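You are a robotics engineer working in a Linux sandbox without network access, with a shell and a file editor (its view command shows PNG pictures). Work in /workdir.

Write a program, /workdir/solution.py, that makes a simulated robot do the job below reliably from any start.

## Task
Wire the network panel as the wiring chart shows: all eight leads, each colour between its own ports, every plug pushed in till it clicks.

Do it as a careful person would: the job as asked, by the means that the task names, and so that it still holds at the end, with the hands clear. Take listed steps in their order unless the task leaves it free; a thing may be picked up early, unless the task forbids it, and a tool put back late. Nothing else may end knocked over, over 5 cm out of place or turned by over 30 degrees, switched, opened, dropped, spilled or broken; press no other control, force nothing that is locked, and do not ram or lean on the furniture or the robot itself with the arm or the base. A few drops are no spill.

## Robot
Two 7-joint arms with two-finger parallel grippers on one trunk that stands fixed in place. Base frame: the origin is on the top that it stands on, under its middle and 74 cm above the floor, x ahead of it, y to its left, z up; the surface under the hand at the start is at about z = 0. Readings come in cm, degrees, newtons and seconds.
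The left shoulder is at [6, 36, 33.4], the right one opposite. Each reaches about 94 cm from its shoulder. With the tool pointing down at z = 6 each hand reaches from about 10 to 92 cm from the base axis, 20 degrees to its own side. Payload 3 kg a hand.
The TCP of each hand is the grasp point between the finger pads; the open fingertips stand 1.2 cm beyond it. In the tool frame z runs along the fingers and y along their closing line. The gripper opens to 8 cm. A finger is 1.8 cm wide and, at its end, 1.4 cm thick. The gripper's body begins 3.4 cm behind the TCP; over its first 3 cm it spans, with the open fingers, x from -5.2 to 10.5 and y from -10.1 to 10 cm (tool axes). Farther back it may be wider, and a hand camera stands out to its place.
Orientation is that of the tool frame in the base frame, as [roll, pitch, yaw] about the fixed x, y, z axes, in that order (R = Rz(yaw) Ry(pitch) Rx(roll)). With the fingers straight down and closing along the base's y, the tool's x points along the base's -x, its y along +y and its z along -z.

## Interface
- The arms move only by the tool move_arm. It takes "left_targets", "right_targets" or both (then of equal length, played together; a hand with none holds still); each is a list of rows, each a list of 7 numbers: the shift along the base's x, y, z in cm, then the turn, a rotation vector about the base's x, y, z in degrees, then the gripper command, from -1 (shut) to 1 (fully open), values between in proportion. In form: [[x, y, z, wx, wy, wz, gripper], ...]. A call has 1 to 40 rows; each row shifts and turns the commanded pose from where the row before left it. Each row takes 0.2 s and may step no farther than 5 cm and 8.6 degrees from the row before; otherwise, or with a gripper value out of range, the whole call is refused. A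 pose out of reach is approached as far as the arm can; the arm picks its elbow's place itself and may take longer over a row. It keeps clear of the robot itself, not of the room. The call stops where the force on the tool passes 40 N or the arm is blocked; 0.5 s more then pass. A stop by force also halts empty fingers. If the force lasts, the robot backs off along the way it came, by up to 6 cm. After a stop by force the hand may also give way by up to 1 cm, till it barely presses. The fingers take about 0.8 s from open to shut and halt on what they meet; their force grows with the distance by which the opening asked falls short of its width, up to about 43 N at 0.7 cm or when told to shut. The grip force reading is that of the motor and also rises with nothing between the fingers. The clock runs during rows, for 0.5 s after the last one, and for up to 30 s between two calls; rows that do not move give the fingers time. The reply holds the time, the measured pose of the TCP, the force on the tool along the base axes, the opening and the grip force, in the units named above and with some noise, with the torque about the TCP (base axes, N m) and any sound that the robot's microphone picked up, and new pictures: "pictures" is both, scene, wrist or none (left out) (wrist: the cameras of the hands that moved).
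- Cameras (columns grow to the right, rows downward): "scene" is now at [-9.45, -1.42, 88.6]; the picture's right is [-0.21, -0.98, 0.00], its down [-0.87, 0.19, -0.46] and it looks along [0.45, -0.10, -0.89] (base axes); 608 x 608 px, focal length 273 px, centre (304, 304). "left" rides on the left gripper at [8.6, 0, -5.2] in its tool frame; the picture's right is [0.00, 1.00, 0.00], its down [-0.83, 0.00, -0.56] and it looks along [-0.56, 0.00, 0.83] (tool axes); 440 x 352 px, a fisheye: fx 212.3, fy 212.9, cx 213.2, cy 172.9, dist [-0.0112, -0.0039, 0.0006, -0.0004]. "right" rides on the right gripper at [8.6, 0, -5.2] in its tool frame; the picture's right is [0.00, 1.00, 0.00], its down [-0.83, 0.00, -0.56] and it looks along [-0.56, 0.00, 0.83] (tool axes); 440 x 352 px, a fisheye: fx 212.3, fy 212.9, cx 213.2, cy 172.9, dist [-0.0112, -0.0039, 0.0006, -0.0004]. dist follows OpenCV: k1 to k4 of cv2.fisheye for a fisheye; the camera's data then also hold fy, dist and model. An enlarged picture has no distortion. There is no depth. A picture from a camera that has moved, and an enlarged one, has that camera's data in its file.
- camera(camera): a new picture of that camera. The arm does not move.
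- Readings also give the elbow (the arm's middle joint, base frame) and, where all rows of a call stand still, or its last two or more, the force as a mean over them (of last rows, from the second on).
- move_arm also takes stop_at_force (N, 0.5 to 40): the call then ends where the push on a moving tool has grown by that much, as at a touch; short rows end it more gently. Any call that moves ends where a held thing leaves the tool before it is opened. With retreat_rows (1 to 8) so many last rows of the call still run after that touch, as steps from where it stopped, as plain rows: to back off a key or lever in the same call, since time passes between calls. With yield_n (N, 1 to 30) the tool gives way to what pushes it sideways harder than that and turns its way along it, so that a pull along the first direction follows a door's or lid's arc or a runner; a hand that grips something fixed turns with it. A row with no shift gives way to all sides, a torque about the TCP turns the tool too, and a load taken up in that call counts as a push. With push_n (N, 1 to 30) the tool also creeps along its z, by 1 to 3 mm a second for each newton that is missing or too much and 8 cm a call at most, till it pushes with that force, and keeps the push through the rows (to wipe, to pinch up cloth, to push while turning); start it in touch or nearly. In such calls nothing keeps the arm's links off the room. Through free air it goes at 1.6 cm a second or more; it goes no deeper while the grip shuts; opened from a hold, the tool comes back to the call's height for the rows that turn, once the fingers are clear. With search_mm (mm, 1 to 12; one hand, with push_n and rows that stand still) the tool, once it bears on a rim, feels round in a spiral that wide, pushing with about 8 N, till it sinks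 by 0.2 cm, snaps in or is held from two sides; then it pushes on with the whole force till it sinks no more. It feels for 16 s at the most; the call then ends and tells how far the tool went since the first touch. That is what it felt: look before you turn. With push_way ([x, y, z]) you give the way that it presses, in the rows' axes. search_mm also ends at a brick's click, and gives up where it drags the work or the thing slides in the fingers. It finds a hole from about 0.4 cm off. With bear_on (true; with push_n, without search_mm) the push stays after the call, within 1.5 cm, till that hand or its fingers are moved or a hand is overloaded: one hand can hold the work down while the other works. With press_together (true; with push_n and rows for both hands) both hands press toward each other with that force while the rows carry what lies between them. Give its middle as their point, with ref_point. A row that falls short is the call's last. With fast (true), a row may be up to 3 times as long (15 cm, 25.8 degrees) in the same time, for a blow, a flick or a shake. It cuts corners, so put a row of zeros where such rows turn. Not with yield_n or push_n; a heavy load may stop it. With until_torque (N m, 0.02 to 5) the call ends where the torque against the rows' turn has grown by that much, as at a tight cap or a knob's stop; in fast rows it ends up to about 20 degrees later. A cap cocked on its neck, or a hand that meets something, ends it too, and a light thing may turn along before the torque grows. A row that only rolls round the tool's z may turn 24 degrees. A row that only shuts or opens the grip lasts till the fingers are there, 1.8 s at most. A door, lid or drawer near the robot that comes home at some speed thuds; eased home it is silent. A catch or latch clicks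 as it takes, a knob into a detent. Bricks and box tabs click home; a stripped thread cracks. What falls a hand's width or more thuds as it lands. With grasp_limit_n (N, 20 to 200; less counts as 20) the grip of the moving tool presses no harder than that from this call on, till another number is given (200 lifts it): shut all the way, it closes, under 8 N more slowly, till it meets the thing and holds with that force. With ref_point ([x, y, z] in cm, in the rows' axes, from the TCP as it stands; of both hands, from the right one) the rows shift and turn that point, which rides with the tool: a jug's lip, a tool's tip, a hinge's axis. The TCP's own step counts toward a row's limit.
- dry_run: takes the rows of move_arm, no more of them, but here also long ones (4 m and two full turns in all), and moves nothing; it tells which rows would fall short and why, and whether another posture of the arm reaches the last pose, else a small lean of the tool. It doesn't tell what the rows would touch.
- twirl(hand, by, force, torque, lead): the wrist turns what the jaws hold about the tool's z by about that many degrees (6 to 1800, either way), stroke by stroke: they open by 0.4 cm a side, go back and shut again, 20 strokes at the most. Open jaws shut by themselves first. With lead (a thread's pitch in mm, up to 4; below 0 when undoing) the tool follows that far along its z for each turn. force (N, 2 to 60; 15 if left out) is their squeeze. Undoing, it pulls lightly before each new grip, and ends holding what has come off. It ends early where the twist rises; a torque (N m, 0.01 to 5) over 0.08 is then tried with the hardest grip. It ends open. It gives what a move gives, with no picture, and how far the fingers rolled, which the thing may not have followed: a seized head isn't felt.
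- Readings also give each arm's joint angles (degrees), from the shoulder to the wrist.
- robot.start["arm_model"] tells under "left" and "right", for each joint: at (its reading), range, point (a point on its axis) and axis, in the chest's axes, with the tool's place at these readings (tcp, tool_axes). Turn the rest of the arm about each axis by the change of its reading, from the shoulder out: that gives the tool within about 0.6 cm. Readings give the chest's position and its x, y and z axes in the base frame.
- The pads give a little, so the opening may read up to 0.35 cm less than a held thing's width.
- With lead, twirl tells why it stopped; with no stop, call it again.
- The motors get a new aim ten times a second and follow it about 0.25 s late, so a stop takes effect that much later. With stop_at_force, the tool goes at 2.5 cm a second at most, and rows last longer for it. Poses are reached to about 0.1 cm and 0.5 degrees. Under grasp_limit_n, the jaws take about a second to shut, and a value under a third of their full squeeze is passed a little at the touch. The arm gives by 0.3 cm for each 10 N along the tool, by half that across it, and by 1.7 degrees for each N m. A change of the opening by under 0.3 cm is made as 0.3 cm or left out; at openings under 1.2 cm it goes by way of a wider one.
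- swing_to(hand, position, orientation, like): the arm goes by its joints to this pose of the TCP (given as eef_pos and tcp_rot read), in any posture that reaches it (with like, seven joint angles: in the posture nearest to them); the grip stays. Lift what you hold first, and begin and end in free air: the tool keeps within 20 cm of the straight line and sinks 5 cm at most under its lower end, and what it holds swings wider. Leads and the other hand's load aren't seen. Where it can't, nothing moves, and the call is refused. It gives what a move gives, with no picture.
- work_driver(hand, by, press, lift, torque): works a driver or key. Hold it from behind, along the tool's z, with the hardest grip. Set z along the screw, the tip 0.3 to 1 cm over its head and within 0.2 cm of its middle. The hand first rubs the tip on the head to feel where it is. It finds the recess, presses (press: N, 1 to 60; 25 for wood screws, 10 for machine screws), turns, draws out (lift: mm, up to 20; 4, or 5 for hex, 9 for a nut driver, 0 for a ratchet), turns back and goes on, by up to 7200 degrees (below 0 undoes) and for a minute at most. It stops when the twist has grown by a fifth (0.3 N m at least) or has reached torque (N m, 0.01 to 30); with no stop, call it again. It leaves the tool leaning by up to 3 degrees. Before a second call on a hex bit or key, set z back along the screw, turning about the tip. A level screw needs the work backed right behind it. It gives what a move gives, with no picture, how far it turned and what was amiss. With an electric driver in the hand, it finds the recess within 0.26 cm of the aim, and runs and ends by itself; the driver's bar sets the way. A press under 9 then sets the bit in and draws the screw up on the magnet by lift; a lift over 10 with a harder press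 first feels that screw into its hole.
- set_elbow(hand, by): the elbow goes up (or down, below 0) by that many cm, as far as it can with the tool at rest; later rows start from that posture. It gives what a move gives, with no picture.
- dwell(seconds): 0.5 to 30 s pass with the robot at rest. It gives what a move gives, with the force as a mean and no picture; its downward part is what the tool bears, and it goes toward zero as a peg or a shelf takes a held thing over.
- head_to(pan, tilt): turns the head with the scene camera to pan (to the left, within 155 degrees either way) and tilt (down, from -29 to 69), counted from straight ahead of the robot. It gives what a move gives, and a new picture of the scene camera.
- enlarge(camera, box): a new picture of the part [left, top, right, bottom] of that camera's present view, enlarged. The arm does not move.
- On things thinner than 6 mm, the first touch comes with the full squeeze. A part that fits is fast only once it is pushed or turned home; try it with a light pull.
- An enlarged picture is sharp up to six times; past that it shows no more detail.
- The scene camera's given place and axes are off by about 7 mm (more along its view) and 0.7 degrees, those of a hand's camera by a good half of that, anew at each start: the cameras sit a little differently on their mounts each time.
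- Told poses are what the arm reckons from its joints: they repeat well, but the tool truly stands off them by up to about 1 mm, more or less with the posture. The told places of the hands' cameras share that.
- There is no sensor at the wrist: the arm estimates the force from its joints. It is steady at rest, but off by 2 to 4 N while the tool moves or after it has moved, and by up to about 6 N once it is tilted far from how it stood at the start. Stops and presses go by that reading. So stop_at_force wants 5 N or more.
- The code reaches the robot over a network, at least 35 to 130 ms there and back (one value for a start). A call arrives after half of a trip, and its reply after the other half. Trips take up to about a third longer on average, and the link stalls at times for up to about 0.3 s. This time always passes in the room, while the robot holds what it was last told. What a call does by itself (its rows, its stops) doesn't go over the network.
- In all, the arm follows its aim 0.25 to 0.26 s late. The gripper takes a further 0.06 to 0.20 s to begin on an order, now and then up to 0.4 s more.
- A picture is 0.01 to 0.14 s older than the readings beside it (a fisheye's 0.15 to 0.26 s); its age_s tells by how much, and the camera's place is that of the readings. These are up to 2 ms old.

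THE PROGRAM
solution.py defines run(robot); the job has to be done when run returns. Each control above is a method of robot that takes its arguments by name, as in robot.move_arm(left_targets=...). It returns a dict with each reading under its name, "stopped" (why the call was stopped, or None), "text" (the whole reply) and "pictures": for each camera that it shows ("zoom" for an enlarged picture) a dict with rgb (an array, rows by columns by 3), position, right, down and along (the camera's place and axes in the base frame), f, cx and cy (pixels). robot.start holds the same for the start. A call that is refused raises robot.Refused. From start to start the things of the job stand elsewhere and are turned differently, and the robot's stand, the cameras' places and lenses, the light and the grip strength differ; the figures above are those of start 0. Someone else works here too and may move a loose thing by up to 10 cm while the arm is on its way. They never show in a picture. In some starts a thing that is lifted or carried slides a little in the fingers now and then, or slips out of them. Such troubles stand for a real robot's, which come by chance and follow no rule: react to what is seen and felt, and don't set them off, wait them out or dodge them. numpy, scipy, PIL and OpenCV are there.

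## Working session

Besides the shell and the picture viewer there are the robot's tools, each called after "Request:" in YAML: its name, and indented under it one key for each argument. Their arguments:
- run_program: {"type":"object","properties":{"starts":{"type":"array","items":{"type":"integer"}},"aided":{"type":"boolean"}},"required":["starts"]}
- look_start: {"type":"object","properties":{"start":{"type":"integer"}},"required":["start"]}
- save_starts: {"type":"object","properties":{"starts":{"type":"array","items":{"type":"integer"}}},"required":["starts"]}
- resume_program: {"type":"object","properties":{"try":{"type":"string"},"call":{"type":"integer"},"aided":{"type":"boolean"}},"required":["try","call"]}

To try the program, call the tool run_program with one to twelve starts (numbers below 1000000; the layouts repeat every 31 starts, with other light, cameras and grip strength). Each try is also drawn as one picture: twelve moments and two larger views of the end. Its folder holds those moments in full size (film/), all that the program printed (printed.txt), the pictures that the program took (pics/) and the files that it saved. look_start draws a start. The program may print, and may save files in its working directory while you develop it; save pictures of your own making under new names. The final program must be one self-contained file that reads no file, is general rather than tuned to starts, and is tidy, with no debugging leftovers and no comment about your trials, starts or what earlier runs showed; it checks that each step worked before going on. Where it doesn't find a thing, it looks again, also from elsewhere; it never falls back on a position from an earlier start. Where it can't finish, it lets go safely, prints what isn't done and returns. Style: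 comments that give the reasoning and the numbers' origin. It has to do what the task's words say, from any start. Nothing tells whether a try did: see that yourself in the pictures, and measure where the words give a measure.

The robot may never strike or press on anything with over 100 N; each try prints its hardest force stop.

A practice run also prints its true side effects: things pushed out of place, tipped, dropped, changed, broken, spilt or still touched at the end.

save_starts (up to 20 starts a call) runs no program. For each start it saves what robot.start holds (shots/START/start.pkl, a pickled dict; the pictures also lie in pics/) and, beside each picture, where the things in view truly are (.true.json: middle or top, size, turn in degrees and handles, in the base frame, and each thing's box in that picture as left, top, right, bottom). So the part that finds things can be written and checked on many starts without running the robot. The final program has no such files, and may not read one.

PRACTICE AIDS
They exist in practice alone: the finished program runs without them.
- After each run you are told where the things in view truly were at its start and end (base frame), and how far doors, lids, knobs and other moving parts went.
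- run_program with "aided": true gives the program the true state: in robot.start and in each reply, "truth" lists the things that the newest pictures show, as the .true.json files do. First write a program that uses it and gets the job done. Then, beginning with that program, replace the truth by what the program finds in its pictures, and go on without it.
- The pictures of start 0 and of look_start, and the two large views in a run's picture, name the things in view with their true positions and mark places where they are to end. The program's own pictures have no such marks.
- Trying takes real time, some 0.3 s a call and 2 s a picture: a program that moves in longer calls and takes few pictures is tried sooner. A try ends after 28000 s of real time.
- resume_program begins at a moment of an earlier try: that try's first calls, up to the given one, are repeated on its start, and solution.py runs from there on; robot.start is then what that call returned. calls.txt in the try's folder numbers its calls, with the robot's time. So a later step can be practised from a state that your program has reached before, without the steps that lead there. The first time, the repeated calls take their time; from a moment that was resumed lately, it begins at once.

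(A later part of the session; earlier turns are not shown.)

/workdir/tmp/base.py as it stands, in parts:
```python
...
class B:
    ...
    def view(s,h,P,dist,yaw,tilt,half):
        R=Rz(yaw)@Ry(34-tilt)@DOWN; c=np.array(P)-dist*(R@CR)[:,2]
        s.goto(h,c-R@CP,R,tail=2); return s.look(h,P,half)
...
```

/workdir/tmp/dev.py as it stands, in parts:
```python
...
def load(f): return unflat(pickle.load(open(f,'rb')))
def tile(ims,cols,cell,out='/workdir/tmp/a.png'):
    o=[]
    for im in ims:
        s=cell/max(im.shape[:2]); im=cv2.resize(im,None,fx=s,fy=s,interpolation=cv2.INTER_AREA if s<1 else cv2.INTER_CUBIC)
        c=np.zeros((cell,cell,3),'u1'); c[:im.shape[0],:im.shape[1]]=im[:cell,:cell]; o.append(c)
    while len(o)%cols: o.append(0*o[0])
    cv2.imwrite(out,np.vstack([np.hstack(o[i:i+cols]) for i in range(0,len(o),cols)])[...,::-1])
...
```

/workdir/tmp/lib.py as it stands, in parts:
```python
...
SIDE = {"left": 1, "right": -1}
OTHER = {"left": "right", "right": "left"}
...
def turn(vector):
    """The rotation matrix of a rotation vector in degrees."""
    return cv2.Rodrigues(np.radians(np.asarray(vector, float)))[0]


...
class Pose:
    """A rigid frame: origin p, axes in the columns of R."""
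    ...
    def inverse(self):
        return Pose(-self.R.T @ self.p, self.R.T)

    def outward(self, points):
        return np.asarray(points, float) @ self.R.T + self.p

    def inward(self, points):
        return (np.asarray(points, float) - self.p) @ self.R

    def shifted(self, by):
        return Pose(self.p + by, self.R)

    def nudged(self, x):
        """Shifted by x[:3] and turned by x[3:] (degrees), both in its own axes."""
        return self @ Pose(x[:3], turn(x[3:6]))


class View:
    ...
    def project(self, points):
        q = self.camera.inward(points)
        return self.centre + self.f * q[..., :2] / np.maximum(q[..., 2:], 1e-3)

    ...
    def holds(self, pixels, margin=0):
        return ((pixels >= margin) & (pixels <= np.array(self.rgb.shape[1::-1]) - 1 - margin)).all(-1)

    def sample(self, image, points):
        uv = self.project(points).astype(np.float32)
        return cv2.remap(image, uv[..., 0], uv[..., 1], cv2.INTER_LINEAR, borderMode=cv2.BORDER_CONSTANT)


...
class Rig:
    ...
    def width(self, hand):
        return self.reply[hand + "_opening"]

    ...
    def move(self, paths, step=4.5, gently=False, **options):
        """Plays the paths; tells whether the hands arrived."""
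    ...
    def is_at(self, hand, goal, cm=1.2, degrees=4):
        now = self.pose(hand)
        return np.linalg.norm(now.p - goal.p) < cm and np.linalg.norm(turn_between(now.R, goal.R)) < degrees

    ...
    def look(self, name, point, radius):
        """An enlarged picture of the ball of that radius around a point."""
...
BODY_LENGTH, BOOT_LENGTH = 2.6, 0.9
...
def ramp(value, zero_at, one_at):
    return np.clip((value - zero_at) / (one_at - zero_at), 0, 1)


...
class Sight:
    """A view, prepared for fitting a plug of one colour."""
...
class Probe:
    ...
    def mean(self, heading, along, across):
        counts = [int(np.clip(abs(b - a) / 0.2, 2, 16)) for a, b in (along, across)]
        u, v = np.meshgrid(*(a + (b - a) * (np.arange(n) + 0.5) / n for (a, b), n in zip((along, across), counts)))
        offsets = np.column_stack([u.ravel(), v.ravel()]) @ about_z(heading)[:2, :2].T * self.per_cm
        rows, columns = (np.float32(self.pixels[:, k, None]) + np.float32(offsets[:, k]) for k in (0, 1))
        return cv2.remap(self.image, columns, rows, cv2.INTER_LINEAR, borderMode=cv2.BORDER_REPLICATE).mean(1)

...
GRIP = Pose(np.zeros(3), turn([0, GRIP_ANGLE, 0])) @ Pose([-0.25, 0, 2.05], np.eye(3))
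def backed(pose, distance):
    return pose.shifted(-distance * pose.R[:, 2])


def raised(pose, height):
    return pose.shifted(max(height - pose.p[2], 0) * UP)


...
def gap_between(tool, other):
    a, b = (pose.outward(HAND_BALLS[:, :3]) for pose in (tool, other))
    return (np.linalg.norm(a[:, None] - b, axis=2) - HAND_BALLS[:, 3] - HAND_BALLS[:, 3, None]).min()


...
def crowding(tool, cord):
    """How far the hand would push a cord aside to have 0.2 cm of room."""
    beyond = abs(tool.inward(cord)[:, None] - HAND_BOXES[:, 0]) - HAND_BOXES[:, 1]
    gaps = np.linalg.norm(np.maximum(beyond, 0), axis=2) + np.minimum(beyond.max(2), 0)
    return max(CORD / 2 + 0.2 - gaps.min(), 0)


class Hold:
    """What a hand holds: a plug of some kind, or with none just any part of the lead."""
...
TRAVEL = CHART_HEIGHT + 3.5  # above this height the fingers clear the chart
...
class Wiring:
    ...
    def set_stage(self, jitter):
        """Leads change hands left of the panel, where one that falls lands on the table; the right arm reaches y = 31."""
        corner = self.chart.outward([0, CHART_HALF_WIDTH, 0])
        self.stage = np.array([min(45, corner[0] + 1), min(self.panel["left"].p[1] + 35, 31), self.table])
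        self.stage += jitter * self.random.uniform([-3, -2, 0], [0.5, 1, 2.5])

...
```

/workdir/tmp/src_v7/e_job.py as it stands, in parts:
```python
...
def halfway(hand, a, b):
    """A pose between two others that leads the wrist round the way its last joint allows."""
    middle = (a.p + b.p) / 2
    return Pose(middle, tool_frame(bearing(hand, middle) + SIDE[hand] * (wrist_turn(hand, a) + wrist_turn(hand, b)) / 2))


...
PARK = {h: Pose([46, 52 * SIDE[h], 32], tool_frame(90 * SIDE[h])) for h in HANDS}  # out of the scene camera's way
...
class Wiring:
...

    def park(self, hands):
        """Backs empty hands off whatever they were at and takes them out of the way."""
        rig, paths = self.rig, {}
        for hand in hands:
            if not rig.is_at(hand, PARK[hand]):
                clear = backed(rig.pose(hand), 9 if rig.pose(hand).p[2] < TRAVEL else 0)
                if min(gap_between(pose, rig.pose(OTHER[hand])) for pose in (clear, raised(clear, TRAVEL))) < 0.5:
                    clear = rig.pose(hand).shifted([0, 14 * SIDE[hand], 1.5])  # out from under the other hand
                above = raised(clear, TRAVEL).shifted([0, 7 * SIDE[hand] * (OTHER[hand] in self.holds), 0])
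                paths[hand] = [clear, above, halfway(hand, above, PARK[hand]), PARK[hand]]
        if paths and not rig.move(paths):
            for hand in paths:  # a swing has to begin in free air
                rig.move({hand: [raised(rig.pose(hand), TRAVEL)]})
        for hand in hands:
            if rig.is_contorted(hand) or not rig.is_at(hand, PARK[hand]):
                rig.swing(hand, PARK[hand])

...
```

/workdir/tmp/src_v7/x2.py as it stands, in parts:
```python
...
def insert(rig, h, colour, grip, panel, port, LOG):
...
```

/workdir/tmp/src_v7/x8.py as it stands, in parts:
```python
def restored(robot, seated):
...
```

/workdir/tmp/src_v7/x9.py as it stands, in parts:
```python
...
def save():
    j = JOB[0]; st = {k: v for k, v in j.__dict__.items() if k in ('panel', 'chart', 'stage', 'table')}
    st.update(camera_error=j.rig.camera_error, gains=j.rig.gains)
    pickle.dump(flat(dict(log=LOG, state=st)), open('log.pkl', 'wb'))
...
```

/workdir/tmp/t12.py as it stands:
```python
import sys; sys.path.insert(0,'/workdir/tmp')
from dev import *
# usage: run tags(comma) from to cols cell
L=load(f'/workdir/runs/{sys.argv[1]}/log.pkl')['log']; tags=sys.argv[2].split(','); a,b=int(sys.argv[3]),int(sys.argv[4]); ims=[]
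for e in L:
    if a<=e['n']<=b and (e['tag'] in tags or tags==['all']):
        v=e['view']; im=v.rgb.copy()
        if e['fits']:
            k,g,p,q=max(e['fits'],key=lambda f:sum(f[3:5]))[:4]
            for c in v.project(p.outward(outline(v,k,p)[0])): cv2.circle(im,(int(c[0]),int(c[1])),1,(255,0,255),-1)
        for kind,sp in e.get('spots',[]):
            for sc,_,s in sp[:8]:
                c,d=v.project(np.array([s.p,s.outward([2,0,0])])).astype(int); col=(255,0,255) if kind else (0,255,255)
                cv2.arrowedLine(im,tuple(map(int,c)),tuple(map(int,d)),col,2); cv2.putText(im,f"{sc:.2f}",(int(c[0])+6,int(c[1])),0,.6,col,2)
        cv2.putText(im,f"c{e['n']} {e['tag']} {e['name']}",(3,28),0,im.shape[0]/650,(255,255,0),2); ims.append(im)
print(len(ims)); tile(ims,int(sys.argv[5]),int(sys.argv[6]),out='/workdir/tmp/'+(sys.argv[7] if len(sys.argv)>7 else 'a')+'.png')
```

View /workdir/tmp/a.png

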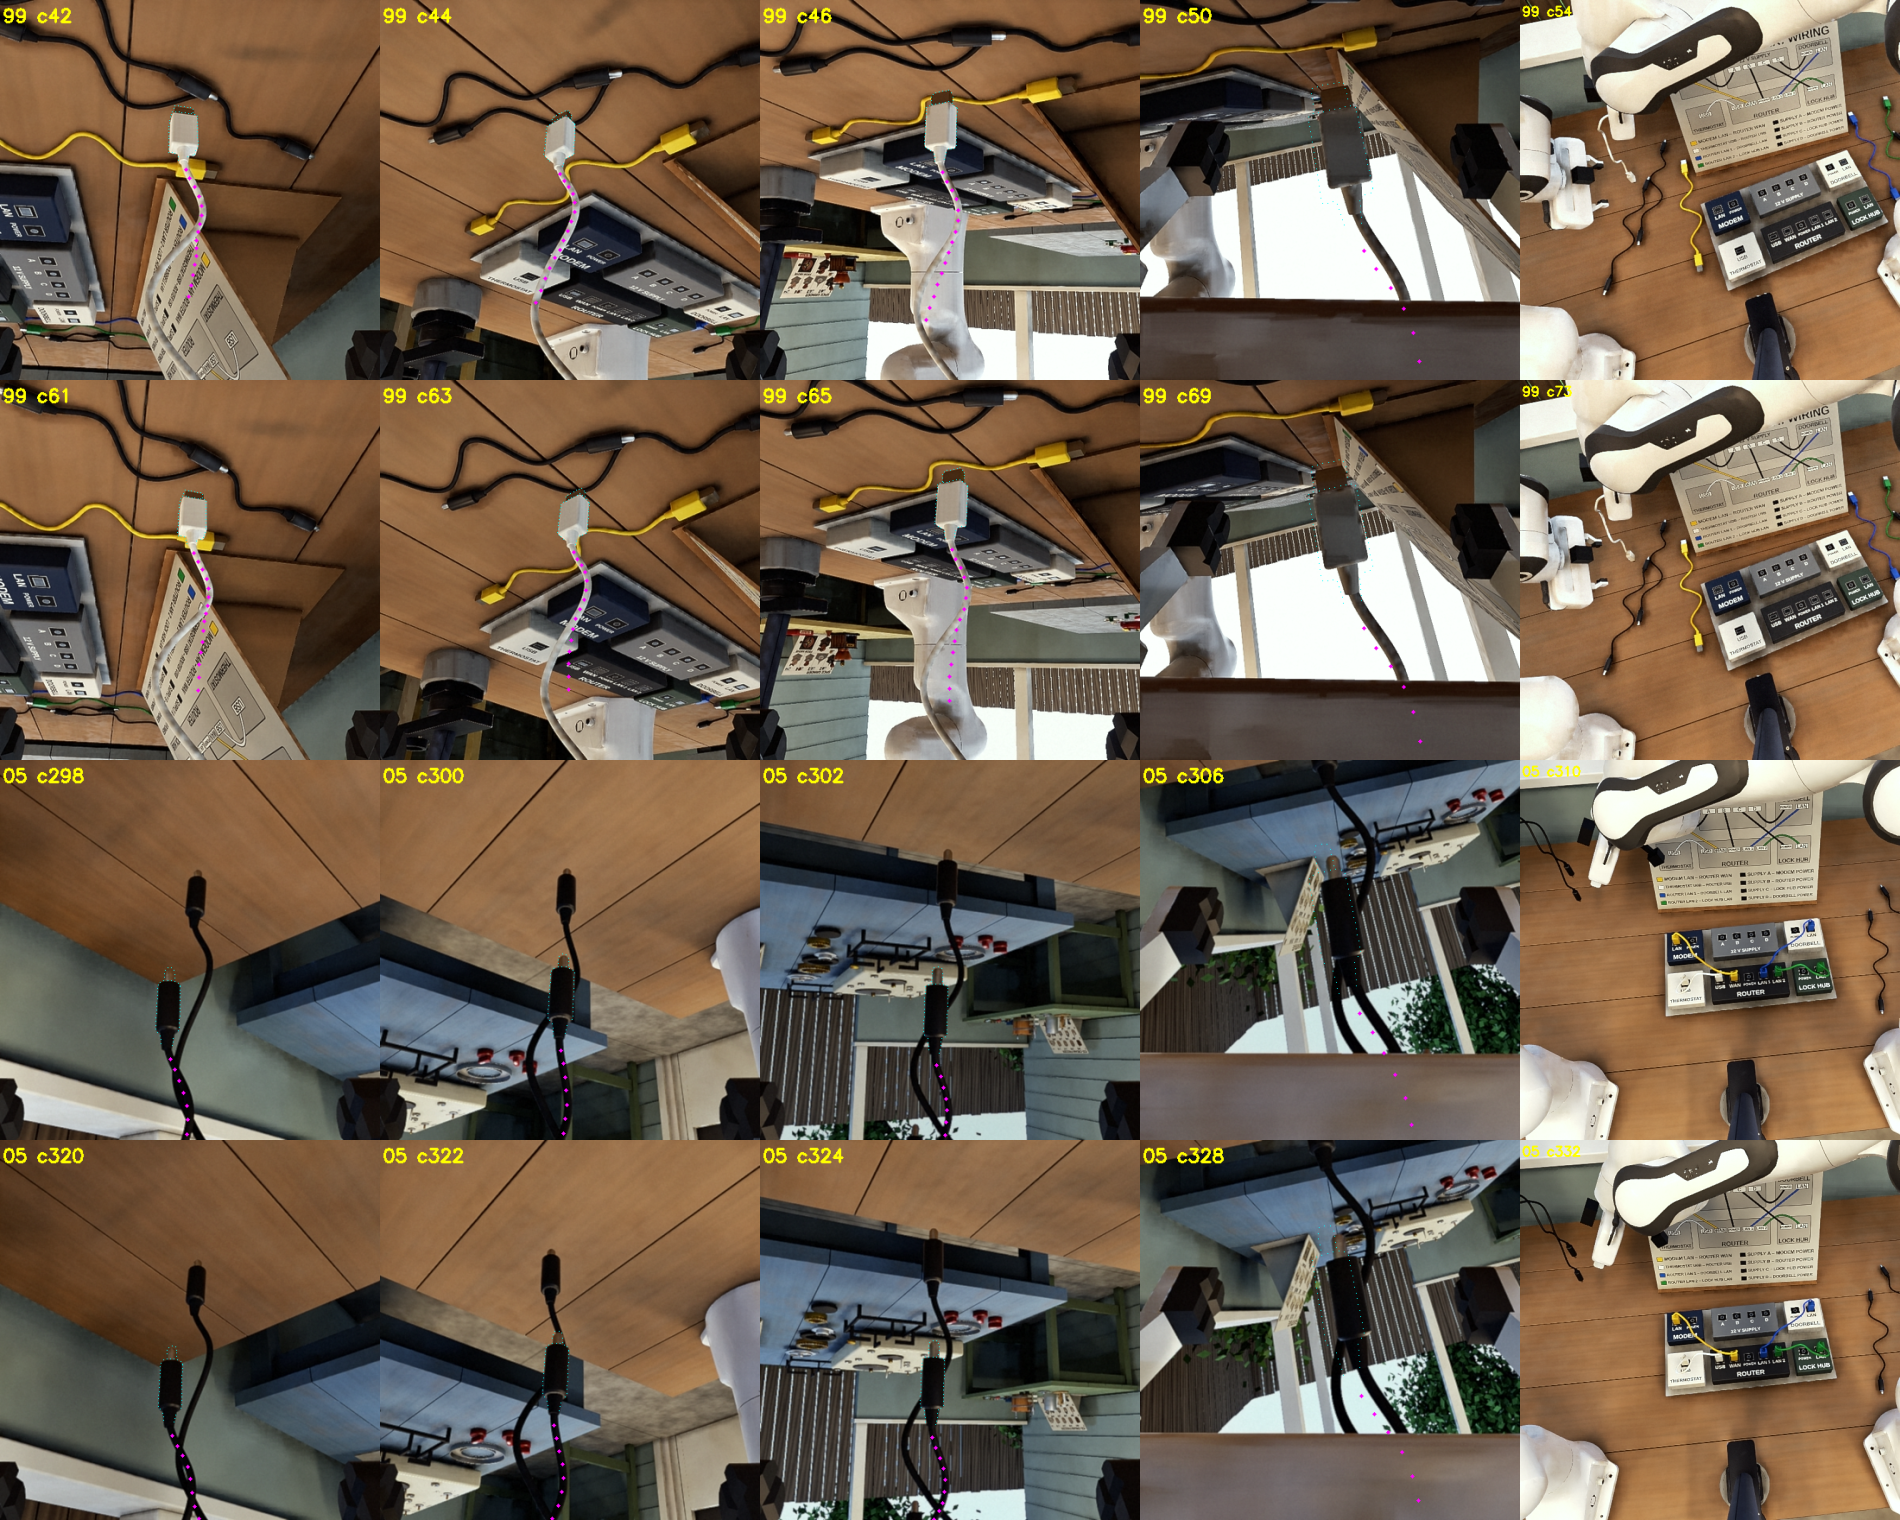

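```bash
cd /workdir && python tmp/t12.py 050_start205 pick,grip_lying,recover 280 400 4 470; grep -n "c14[4-9]\]\|c15[0-2]\]" runs/050_start200/printed.txt | cut -c1-200; sed -n 140,152p runs/050_start200/calls.txt | cut -c1-260
```

```text
10
44:[206s c145]    press 20  off [ 0.04 -0.03] depth 0.84 [-0.2  0.2  0.1] SNAP
45:[215s c148] heard: pop, thud
46:[218s c149] joints port right [ -1 -20 -20] [-47  35  80]
47:[218s c150]   grip right [ 0.17  0.01 -2.13] 0.83
48:[218s c151]   port [-0.15 -0.03]
140 197.2 s dry_run
141 202.4 s move_arm
142 202.4 s enlarge
143 202.7 s enlarge
144 204.1 s move_arm
145 206.3 s move_arm
146 208.1 s move_arm
147 209.1 s move_arm
148 214.6 s move_arm
149 218.5 s move_arm
150 218.6 s enlarge
151 218.9 s enlarge
152 220.3 s move_arm
```

View /workdir/tmp/a.png

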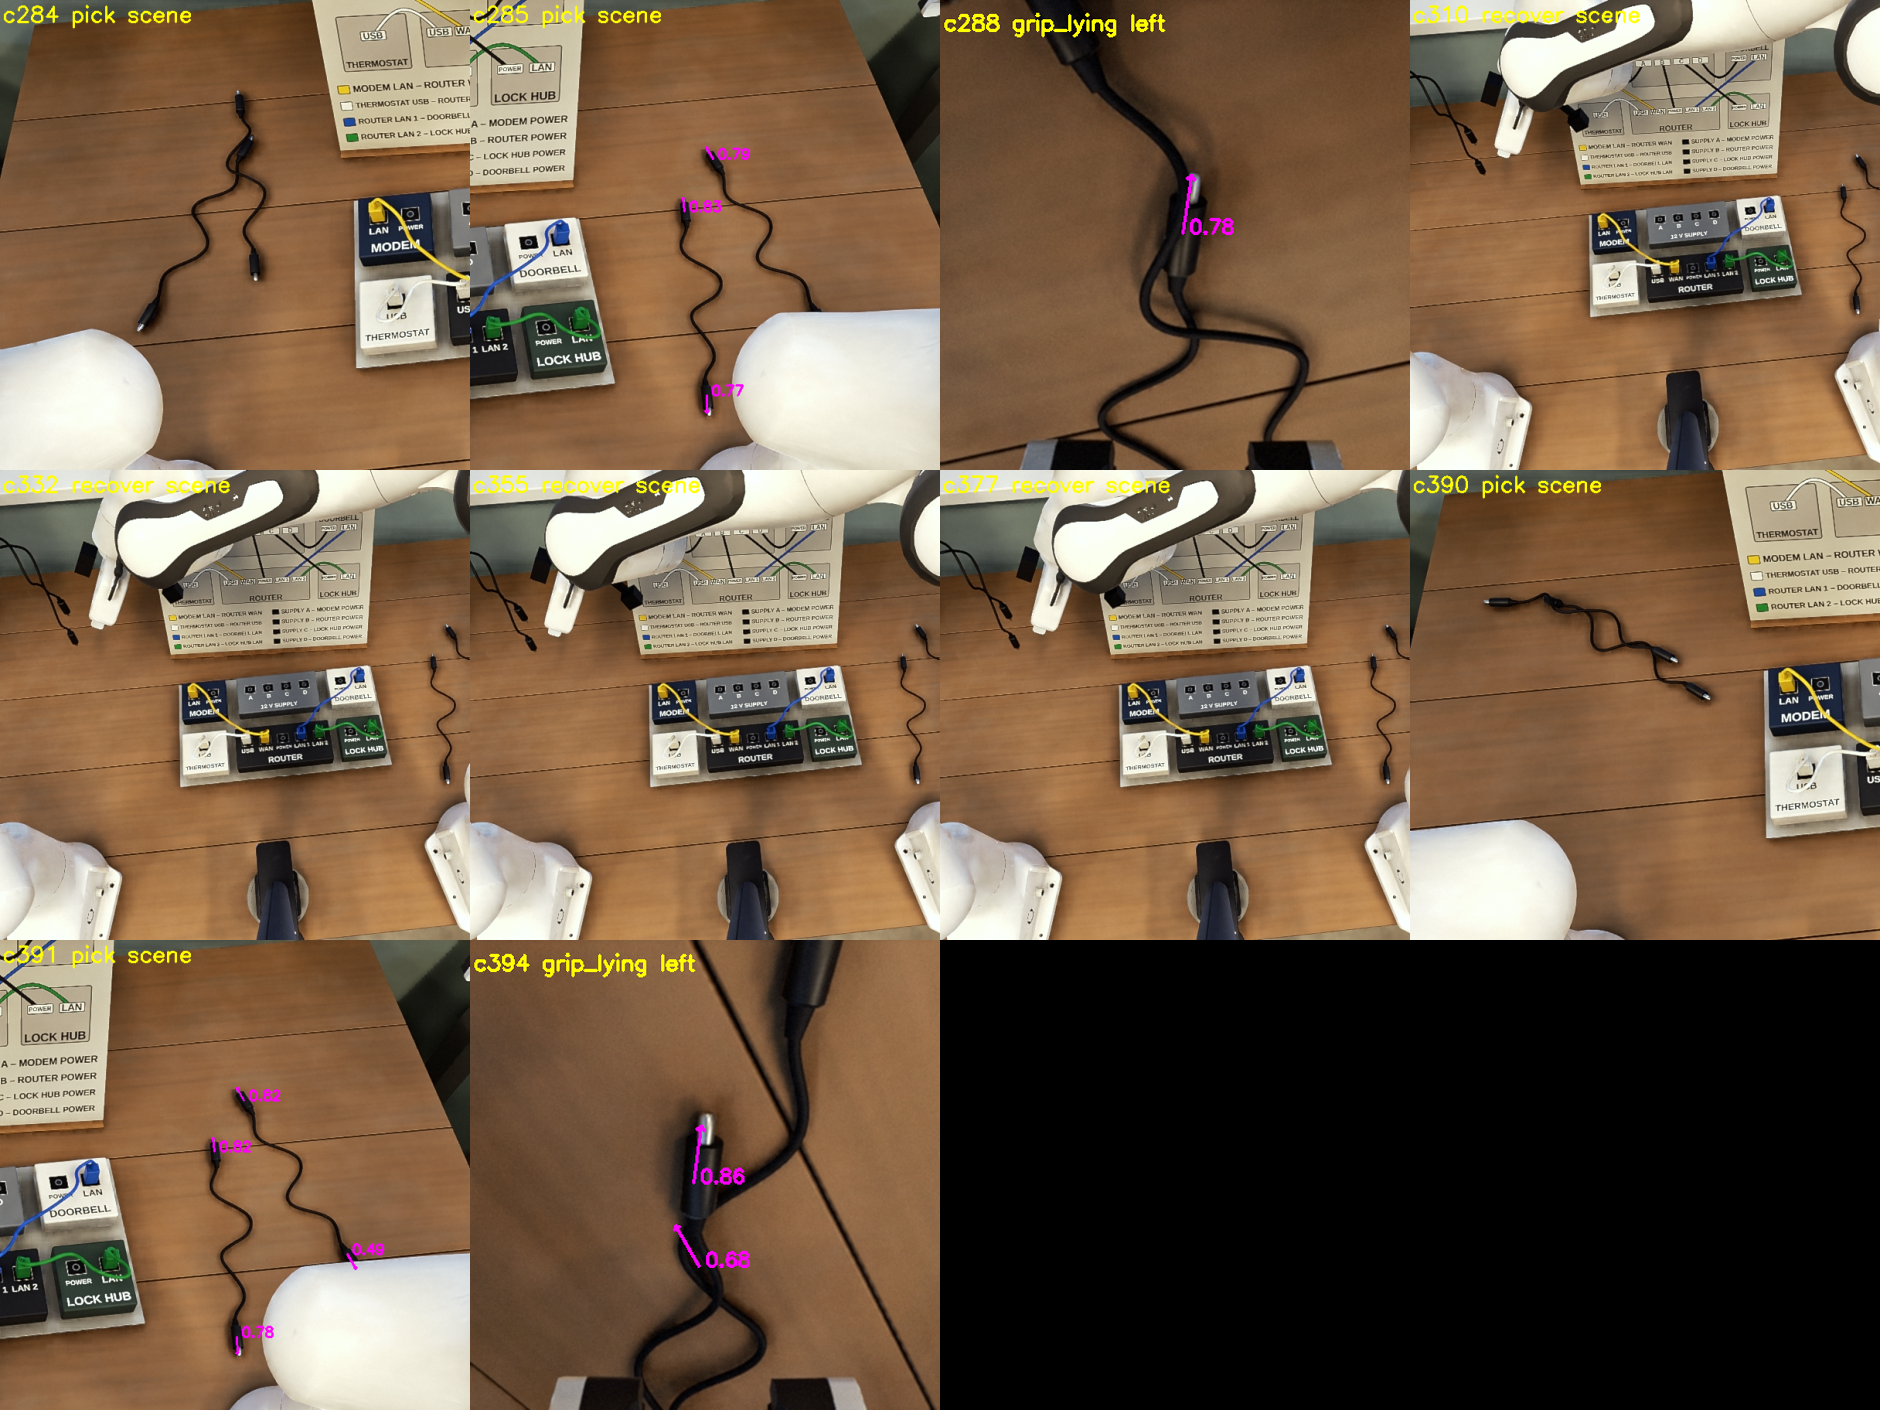

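```bash
cd /workdir && cat runs/0{39,40,43,50}_*/printed.txt | grep -E "^[a-z]+ lead:|heard|come out" | sed -E 's/^\[[^]]*\] //; s/^[a-z]+ lead: //; s/closed to 0.0/closed to zero/; s/[0-9.]+//g' | cut -c1-70 | sort | uniq -c | sort -rn | head -30; grep -l "heard: pop" runs/0{39,40,43,50}_*/printed.txt; cat tmp/mkres.py src/x7.py; cat tmp/tr.py
```

```text
     21 the plug sits badly in the fingers
     18 the fingers closed to zero cm
     12 a hand fell short of its aim
      6 it does not lie where it seemed to
      4 the plug could only be gripped askew
      2 heard: pop
      1 the plug has come out of THERMOSTAT USB
      1 the plug did not click into SUPPLY C
      1 stopped in row  (left hand): the held thing left the tool; the command
      1 stopped in row  (left hand): the force on the tool passed its limit at
      1 no part of the lead lies where it can be gripped
      1 heard: pop, thud
runs/040_start125/printed.txt
runs/050_start200/printed.txt
# usage: mkres.py RUN > header with a function restored(robot) that rebuilds the job's state
import sys; sys.path.insert(0,'/workdir/tmp')
from dev import *
st=load(f'/workdir/runs/{sys.argv[1]}/log.pkl')['state']
MODEL=pickle.load(open(sorted(glob.glob('/workdir/shots/*/start.pkl'))[0],'rb'))['arm_model']
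def ps(p): return f"Pose({p.p.round(3).tolist()}, {p.R.round(6).tolist()})"
print(f'''

def restored(robot, seated):
    robot.start['pictures'] = {{c: robot.camera(camera=c)['pictures'][c] for c in ('left', 'right', 'scene')}}
    robot.start.setdefault('arm_model', {MODEL})
    j = Wiring(robot); rig = j.rig
    j.panel = {{'left': {ps(st['panel']['left'])}, 'right': {ps(st['panel']['right'])}}}
    j.chart, j.table = {ps(st['chart'])}, {st['table']:.3f}
    rig.camera_error = {{k: np.array(v) for k, v in { {k: np.round(v,3).tolist() for k,v in st['camera_error'].items()} }.items()}}
    rig.gains = {{k: np.array(v) for k, v in { {k: np.round(v,3).tolist() for k,v in st['gains'].items()} }.items()}}
    j.panel_offsets = {{h: j.panel['left'].inverse() @ j.panel[h] for h in HANDS}}
    j.bare = (j.look_at_panel(j.panel['left']), j.panel['left'])
    j.seated = {{p for lead in CHART[:seated] for p in lead[1:]}}
    return j
''')


def fk(robot, hand, q):
    m = robot.start['arm_model'][hand]; T = Pose(np.zeros(3), np.eye(3))
    for a, p, ax, x in zip(m['at'], m['point'], m['axis'], q):
        R = turn(unit(np.array(ax)) * (x - a)); T = T @ Pose(np.array(p) - R @ p, R)
    return (T @ Pose(m['tcp'], Rotation.from_matrix(np.array(m['tool_axes']).T).as_matrix())).shifted(np.array(robot.start['chest position']))


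def run(robot):
    j = restored(robot, 3); rig = j.rig
    try:
        j.colour = 'blue'; j.set_stage(0)
        for h in HANDS: rig.opening[h] = 0; j.holds[h] = Hold('lan', rig.width(h), GRIP, fit_to_plug=True)
        j.recover(Trouble('bench'))
        j.wire(*CHART[3]); j.inspect()
    except Exception: traceback.print_exc(file=sys.stdout)
    save()
import sys,re,glob
# troubles and oddities per run
for d in sorted(sum([glob.glob(f'/workdir/runs/{a}*') for a in sys.argv[1:]],[])):
    L=open(d+'/printed.txt').read().splitlines(); c=0; out=[]; lead=''
    for l in L:
        m=re.match(r'\[(\d+)s c(\d+)\]\s*(.*)',l)
        if m:
            c=int(m[2]); t=m[3]
            if t.startswith('==') and ' left ' in t: lead=t[3:t.index(' left')]
            if t.startswith(('heard','STOP','laid out','unplugged','twist')): out.append(f'c{c} {t[:50]}')
            if t.startswith('short') and 'see_hanging' not in t: out.append(f'c{c} {t[:t.index("[")]}')
        else: out.append(f'c{c} !! [{lead}] '+re.sub(r'^\w+ lead: ','',l)[:50])
    print(d[14:], '\n   '+' | '.join(out))
```

```bash
cd /workdir && python tmp/mkres.py 050_start200 > src/x8.py && cat > src/x7.py <<'EOF'


def run(robot):
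    j = restored(robot, 0); rig = j.rig
    try:
        j.colour = 'white'; j.set_stage(0)
        rig.opening['right'] = 0; j.holds['right'] = Hold('usb', rig.width('right'), GRIP, fit_to_plug=True)
        rig.opening['left'] = 2.2
        hand = 'left'; now = rig.pose(hand)
        clear = backed(now, 9); above = raised(clear, TRAVEL).shifted([0, 7, 0])
        print(now.p, clear.p, above.p, rig.pose('right').p, gap_between(clear, rig.pose('right')))
        def between(a, b, t): return Pose(a.p + t * (b.p - a.p), a.R)
        for pose in [now, between(now, clear, .33), between(now, clear, .66), clear, between(clear, above, .25), between(clear, above, .5), above]:
            rig.move({hand: [pose]})
            rig.look('scene', now.p + [0, -3, 4], 14); rig.look('left', now.p + [0, -2, 2], 14); rig.look('right', now.p + [0, -2, 2], 14)
    except Exception: traceback.print_exc(file=sys.stdout)
    save()
EOF
./mk src/x8.py src/x7.py
```

```text
(no output)
```

Request:
resume_program:
  try: "050_start200"
  call: 147
  aided: true

```text
start 200: the program ran to its end; ended at 218 s after 32 calls; force stops 0; side effects: np white lead b is still touched; picture: runs/051_start200/film.png
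truly, at the start (base frame, cm): yellow network lead middle [30.3, 7.9, 0.2]; yellow network plug middle [18.0, 9.6, 0.7], turned -96.0 degrees; yellow network plug middle [42.7, 7.0, 0.7], turned -96.0 degrees; white usb lead middle [43.0, 10.4, 0.2]; white usb plug middle [30.8, 10.3, 0.5], turned -90.0 degrees; white usb plug middle [55.1, 10.5, 0.5], turned -90.0 degrees; black power lead middle [42.8, 15.1, 0.2]; black power plug middle [30.6, 15.2, 0.6], turned -90.0 degrees; black power plug middle [55.0, 15.0, 0.6], turned -90.0 degrees; black power lead middle [25.7, 19.7, 0.2]; black power plug middle [13.7, 17.2, 0.6], turned -78.0 degrees; black power plug middle [37.6, 22.2, 0.6], turned -78.0 degrees; blue network lead middle [36.8, -40.8, 0.2]; blue network plug middle [24.4, -40.4, 0.7], turned -92.0 degrees; blue network plug middle [49.2, -41.2, 0.7], turned -92.0 degrees; green network lead middle [34.3, -47.9, 0.2]
truly, at the end (base frame, cm): yellow network lead middle [30.3, 7.9, 0.2]; yellow network plug middle [18.0, 9.6, 0.7], turned -96.0 degrees; yellow network plug middle [42.7, 7.0, 0.7], turned -95.0 degrees; white usb lead middle [26.7, -8.3, 14.6]; white usb plug middle [25.0, -2.0, 4.8], turned 88.0 degrees; white usb plug middle [26.8, -17.1, 15.5], turned 175.0 degrees; black power lead middle [42.8, 15.1, 0.2]; black power plug middle [30.6, 15.2, 0.6], turned -90.0 degrees; black power plug middle [55.0, 15.0, 0.6], turned -90.0 degrees; black power lead middle [25.7, 19.7, 0.2]; black power plug middle [13.7, 17.2, 0.6], turned -78.0 degrees; blue network lead middle [36.8, -40.8, 0.2]; blue network plug middle [24.4, -40.4, 0.7], turned -92.0 degrees; green network lead middle [34.3, -47.9, 0.2]; green network plug middle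 [46.6, -46.2, 0.7], turned -82.0 degrees; network panel middle [28.5, -17.1, 1.7], turned -94.0 degrees
[24.77 -1.94  7.86] [29.63465523 -2.26311004 15.42509943] [29.63465523  4.73688996 30.        ] [ 27.42 -17.11  16.27] 0.4914964624127065
```

```bash
cd /workdir && python tmp/t12.py 051_start200 run 0 400 6 310
```

```text
21
```

View /workdir/tmp/a.png

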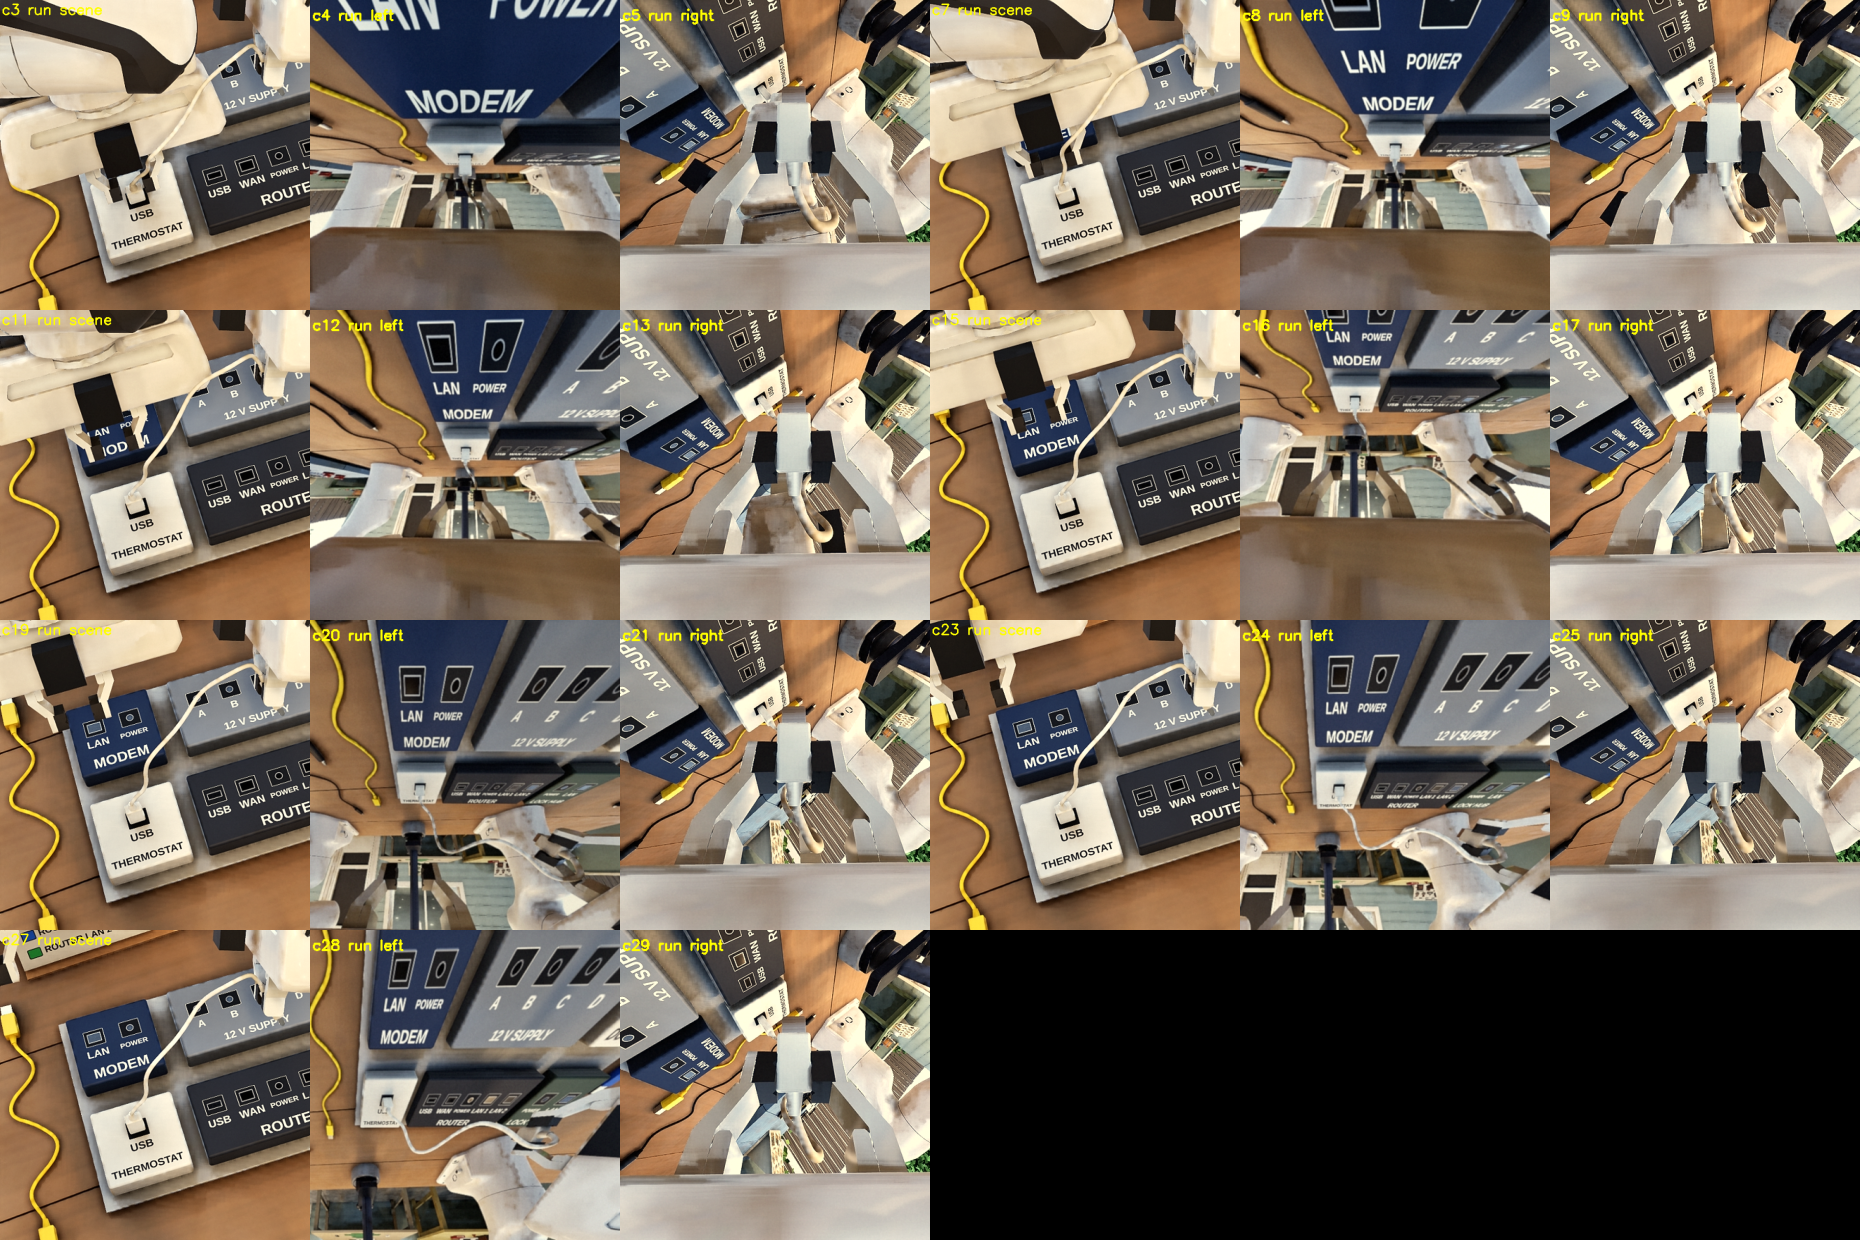

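```bash
cd /workdir && python - <<'EOF'
import re
s=open('src/e_job.py').read()
old=s[s.index("    def park(self, hands):"):s.index("        if paths and not rig.move(paths):")]
new='''    def way_out(self, hand):
        """The path that backs an empty hand off whatever it was at, to where it can rise."""
        now, other = self.rig.pose(hand), self.rig.pose(OTHER[hand])
        clear = backed(now, 9 if now.p[2] < TRAVEL else 0)
        if min(gap_between(pose, other) for pose in (clear, raised(clear, TRAVEL))) > 0.5:
            return [clear]
        # Sideways out from under the other hand, but first off the cord that may lie between the fingers.
        clear = backed(now, 6 if gap_between(backed(now, 6), other) > -0.5 else 0)
        return [clear, clear.shifted([0, 14 * SIDE[hand], 1.5])]

    def park(self, hands):
        """Takes empty hands out of the way."""
        rig, paths = self.rig, {}
        for hand in hands:
            if not rig.is_at(hand, PARK[hand]):
                out = self.way_out(hand)
                above = raised(out[-1], TRAVEL).shifted([0, 7 * SIDE[hand] * (OTHER[hand] in self.holds), 0])
                paths[hand] = out + [above, halfway(hand, above, PARK[hand]), PARK[hand]]
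'''
s=s.replace(old,new); open('src/e_job.py','w').write(s)
EOF
grep -hE "^[a-z]+ lead: (the plug sits|the fingers closed)" runs/0{39,40,43,50}_*/printed.txt | cut -c1-32 | sort | uniq -c
grep -cE "^[a-z]+ lead: (the plug sits|the fingers closed)" runs/0{39,40,43,50}_*/printed.txt | sed 's/runs.//; s/.printed.txt//' | tr '\n' ' '
python tmp/tr.py 039 040 043 050 | grep -B1 "fell short" | grep -oE "^[0-9]{3}_start[0-9]+|c[0-9]+ short [a-z_]+ [a-z]+" | tr '\n' ';'
```

```text
     11 black lead: the fingers closed t
     12 black lead: the plug sits badly 
      1 blue lead: the fingers closed to
      6 white lead: the fingers closed t
      7 white lead: the plug sits badly 
      2 yellow lead: the plug sits badly
039_start103:0 039_start104:1 039_start105:0 039_start108:0 039_start127:0 039_start143:1 040_start125:5 040_start126:0 040_start128:1 040_start130:3 040_start36:0 040_start38:1 040_start5:1 040_start7:0 043_start156:2 043_start157:0 043_start159:1 043_start161:1 043_start163:0 043_start164:0 043_start166:0 043_start169:3 043_start171:0 043_start173:0 050_start186:0 050_start188:0 050_start189:1 050_start191:1 050_start193:0 050_start196:0 050_start198:0 050_start199:6 050_start200:7 050_start201:0 050_start203:0 050_start205:4 040_start130;c464 short take_hanging left;043_start169;c17 short calibrate right;c19 short calibrate right;c21 short calibrate right;c23 short calibrate right;c182 short park left;c183 short park left;c322 short take_hanging right;c322 short take_hanging left;c329 short next_step left;c329 short next_step right;c336 short next_step left;c336 short next_step right;c343 short next_step left;c343 short next_step right;c347 short hand_over left;c347 short hand_over right;c352 short lift right;c354 short lay_out right;c359 short lift right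;c361 short lay_out right;c366 short lift right;c368 short lay_out right;c373 short lift right;c375 short lay_out right;c380 short lift right;c382 short lay_out right;c387 short lift right;c389 short lay_out right;c394 short lift right;c396 short lay_out right;c411 short grip_lying left;c427 short grip_lying left;c444 short lift left;
```

```bash
cd /workdir && cat > tmp/t46.py <<'EOF'
import sys; sys.path.insert(0,'/workdir/tmp')
from dev import *
import os
# collect hang cases: three views, plug, cord, outcome
cases=[]
for d in sorted(sum([glob.glob(f'/workdir/runs/{a}_*') for a in ('039','040','043','050')],[])):
    L=load(d+'/log.pkl')['log']
    for i,e in enumerate(L):
        if 'cord' in e:
            nxt=L[i+1:i+3]
            out='reswing'
            if nxt and nxt[0]['tag']=='grip':
                out='zero'
                if len(nxt)>1 and nxt[1]['tag']=='check_grip':
                    out=(nxt[1]['tool'].inverse()@nxt[1]['fits'][0][2]).inward([0,0,0])
            cases.append(dict(run=os.path.basename(d),n=e['n'],colour=e['colour'],hand=e['name'],want=e['want'],views=[x['view'] for x in L[i-2:i+1]],plug=e['plug'],cord=e['cord'],out=out,tool=nxt[0]['tool'] if out is not 'reswing' else None, pre=nxt[0]['view'] if out is not 'reswing' else None))
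pickle.dump(cases,open('/workdir/tmp/cases.pkl','wb')); print(len(cases))
EOF
python tmp/t46.py 2>&1 | tail -1; nproc; free -g | head -2; ls -la tmp/cases.pkl
```

```text
632
2
               total        used        free      shared  buff/cache   available
Mem:               3           0           3           0           0           3
-rw-r--r-- 1 agent agent 1464224509 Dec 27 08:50 tmp/cases.pkl
```

```bash
cd /workdir && cat > tmp/t47.py <<'EOF'
import sys; sys.path.insert(0,'/workdir/tmp')
from dev import *
C=pickle.load(open('/workdir/tmp/cases.pkl','rb'))
for c in C:
    for v in c['views']+[c['pre']]:
        if v is not None: v.rgb=cv2.imencode('.jpg',v.rgb,[1,96])[1]
pickle.dump(C,open('/workdir/tmp/cases.pkl','wb'))
EOF
python tmp/t47.py; ls -la tmp/cases.pkl; cat > tmp/cs.py <<'EOF'
import sys; sys.path.insert(0,'/workdir/tmp')
from dev import *
import copy
C=pickle.load(open('/workdir/tmp/cases.pkl','rb'))
def dec(v):
    v=copy.copy(v); v.rgb=cv2.imdecode(v.rgb,1); return v
def bad(c): return isinstance(c['out'],str) and c['out']=='zero' or not isinstance(c['out'],str) and c['out'][0]>0.75
def crop(v,plug,lines,label,size=300,half=7):
    c=v.project(plug.outward([0,0,-5.5])); k=v.f/np.linalg.norm(plug.p-v.camera.p); s=size/(2*half*k)
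    M=np.array([[s,0,size/2-s*c[0]],[0,s,size/2-s*c[1]]]); im=cv2.warpAffine(v.rgb,M,(size,size),flags=cv2.INTER_AREA)
    for pts,col in lines:
        for q in v.project(pts)@M[:,:2].T+M[:,2]: cv2.circle(im,(int(round(q[0])),int(round(q[1]))),2,col,-1)
    cv2.putText(im,label,(3,15),0,.5,(255,255,0),1); return im
EOF
cat > tmp/t48.py <<'EOF'
from cs import *
for c in C:
    if bad(c):
        t=c['tool']; p=c['plug']
        print(c['run'],c['n'],c['colour'],c['hand'],c['out'] if isinstance(c['out'],str) else c['out'].round(2),'roll',round(np.degrees(np.arcsin(t.R[:,1]@p.R[:,2]))),'crowd',round(crowding(Pose(t.p-[0,0,(t@GRIP).p[2]-p.p[2]],t.R),c['cord']),2),'tilt',round(np.degrees(np.arccos(-p.R[2,2]))))
EOF
cd tmp && python t48.py
```

```text
-rw-r--r-- 1 agent agent 180744191 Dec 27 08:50 tmp/cases.pkl
039_start127 248 blue left zero roll 0 crowd 0 tilt 4
040_start125 543 black left zero roll 0 crowd 0 tilt 16
040_start125 562 black left zero roll 8 crowd 0.34 tilt 15
040_start125 581 black left zero roll 0 crowd 0 tilt 17
040_start128 45 white right zero roll -12 crowd 0.05 tilt 2
040_start130 321 black left [ 0.85  0.09 -2.05] roll 12 crowd 0.05 tilt 9
040_start130 583 black left [ 0.81  0.09 -2.12] roll 0 crowd 0 tilt 28
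040_start38 375 black right [ 0.99  0.03 -2.01] roll -16 crowd 0.2 tilt 3
040_start5 322 black left [ 0.87  0.09 -2.15] roll 20 crowd 0.12 tilt 2
043_start156 454 black right [ 0.95  0.11 -2.03] roll 12 crowd 0.51 tilt 6
043_start159 443 black right [ 0.77  0.03 -2.01] roll -16 crowd 0 tilt 3
043_start161 45 white right [ 1.07 -0.05 -2.18] roll -16 crowd 0 tilt 2
043_start169 65 white left [ 0.83  0.16 -2.3 ] roll -12 crowd 0 tilt 9
043_start169 316 blue right zero roll 20 crowd 0.23 tilt 8
043_start169 761 black left zero roll 20 crowd 0.45 tilt 4
043_start169 784 black left zero roll 20 crowd 0.23 tilt 6
043_start171 45 white right [ 0.85 -0.09 -2.13] roll -16 crowd 0 tilt 2
043_start171 259 blue right zero roll 0 crowd 0 tilt 9
050_start189 243 blue left zero roll 0 crowd 0 tilt 3
050_start191 322 black left [ 0.89 -0.03 -2.14] roll 20 crowd 0.13 tilt 2
050_start199 46 white left zero roll -12 crowd 0 tilt 3
050_start199 65 white left zero roll -12 crowd 0 tilt 4
050_start199 84 white left zero roll -12 crowd 0 tilt 2
050_start199 103 white left zero roll -8 crowd 0 tilt 4
050_start199 139 white left zero roll -12 crowd 0 tilt 4
050_start199 158 white left [ 1.39  0.12 -2.71] roll -12 crowd 0 tilt 4
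050_start199 323 yellow right zero roll 0 crowd 0 tilt 2
050_start200 64 white left [ 1.07 -0.01 -2.22] roll -8 crowd 0 tilt 11
050_start200 86 white left [ 1.17 -0.01 -2.23] roll -8 crowd 0 tilt 10
050_start200 287 yellow right [ 0.97 -0.04 -2.38] roll -20 crowd 0.15 tilt 2
050_start200 665 black left zero roll 16 crowd 0 tilt 5
050_start200 688 black left zero roll 20 crowd 0.53 tilt 4
050_start200 711 black left [ 1.35  0.01 -2.21] roll 16 crowd 0.35 tilt 4
050_start205 302 black right zero roll -12 crowd 0 tilt 2
050_start205 324 black right zero roll -12 crowd 0 tilt 1
050_start205 347 black right zero roll -12 crowd 0 tilt 1
050_start205 369 black right zero roll -12 crowd 0.0 tilt 1
```

```bash
cd /workdir/tmp && cat > t49.py <<'EOF'
from cs import *
def trace2(sights, plug, w=0.5):
    ridges = []
    for sight in sights:
        per_cm = sight.view.f / np.linalg.norm(plug.p - sight.view.camera.p)
        disc = cv2.getStructuringElement(cv2.MORPH_ELLIPSE, (int(0.55 * per_cm) * 2 + 1,) * 2)
        thin = sight.like - 0.7 * cv2.morphologyEx(sight.like, cv2.MORPH_OPEN, disc)
        tone = cv2.GaussianBlur(sight.tone, (0, 0), 0.1 * per_cm)
        hats = np.maximum(cv2.morphologyEx(tone, cv2.MORPH_TOPHAT, disc), cv2.morphologyEx(tone, cv2.MORPH_BLACKHAT, disc)).max(2)
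        ridges.append(cv2.GaussianBlur(np.maximum(thin, w * np.float32(ramp(hats, 0.02, 0.12))), (0, 0), 0.12 * per_cm))
    bends = np.array([(a, b, 0) for a in range(-24, 25, 6) for b in range(-24, 25, 6)])
    turns = np.array([turn(bend) for bend in bends])
    boot = plug.nudged([0, 0, -BODY_LENGTH - BOOT_LENGTH, 0, 0, 0])
    courses, axes, totals = boot.p[None, None], boot.R[None], np.zeros(1)
    for _ in range(15):
        turned = axes[:, None] @ turns
        ends = courses[:, -1:] - 0.6 * turned[..., 2]
        seen = np.mean([np.sqrt(sight.view.sample(ridge, ends) + 0.05) for sight, ridge in zip(sights, ridges)], axis=0)
        scores = totals[:, None] + seen - 2e-4 * (bends ** 2).sum(1) - 0.4 * turned[..., 2, 2]
        best = np.unravel_index(np.argsort(-scores.ravel())[:300], scores.shape)
        courses, axes, totals = np.hstack([courses[best[0]], ends[best][:, None]]), turned[best], scores[best]
    return courses[0, 1:]
if __name__=='__main__':
    ims=[]; seen=set()
    for c in C:
        if c['colour']=='white' and bad(c) and (c['run'] not in seen or c['n'] in (158,86)):
            seen.add(c['run']); vs=[dec(v) for v in c['views']]; S=[Sight(v,'white','usb') for v in vs]
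            new=trace2(S,c['plug'])
            ims+=[crop(v,c['plug'],[(c['cord'],(255,0,255)),(new,(0,255,255))],f"{c['run'][9:]} c{c['n']}") for v in vs]
    tile(ims,6,300)
EOF
python t49.py
```

```text
(no output)
```

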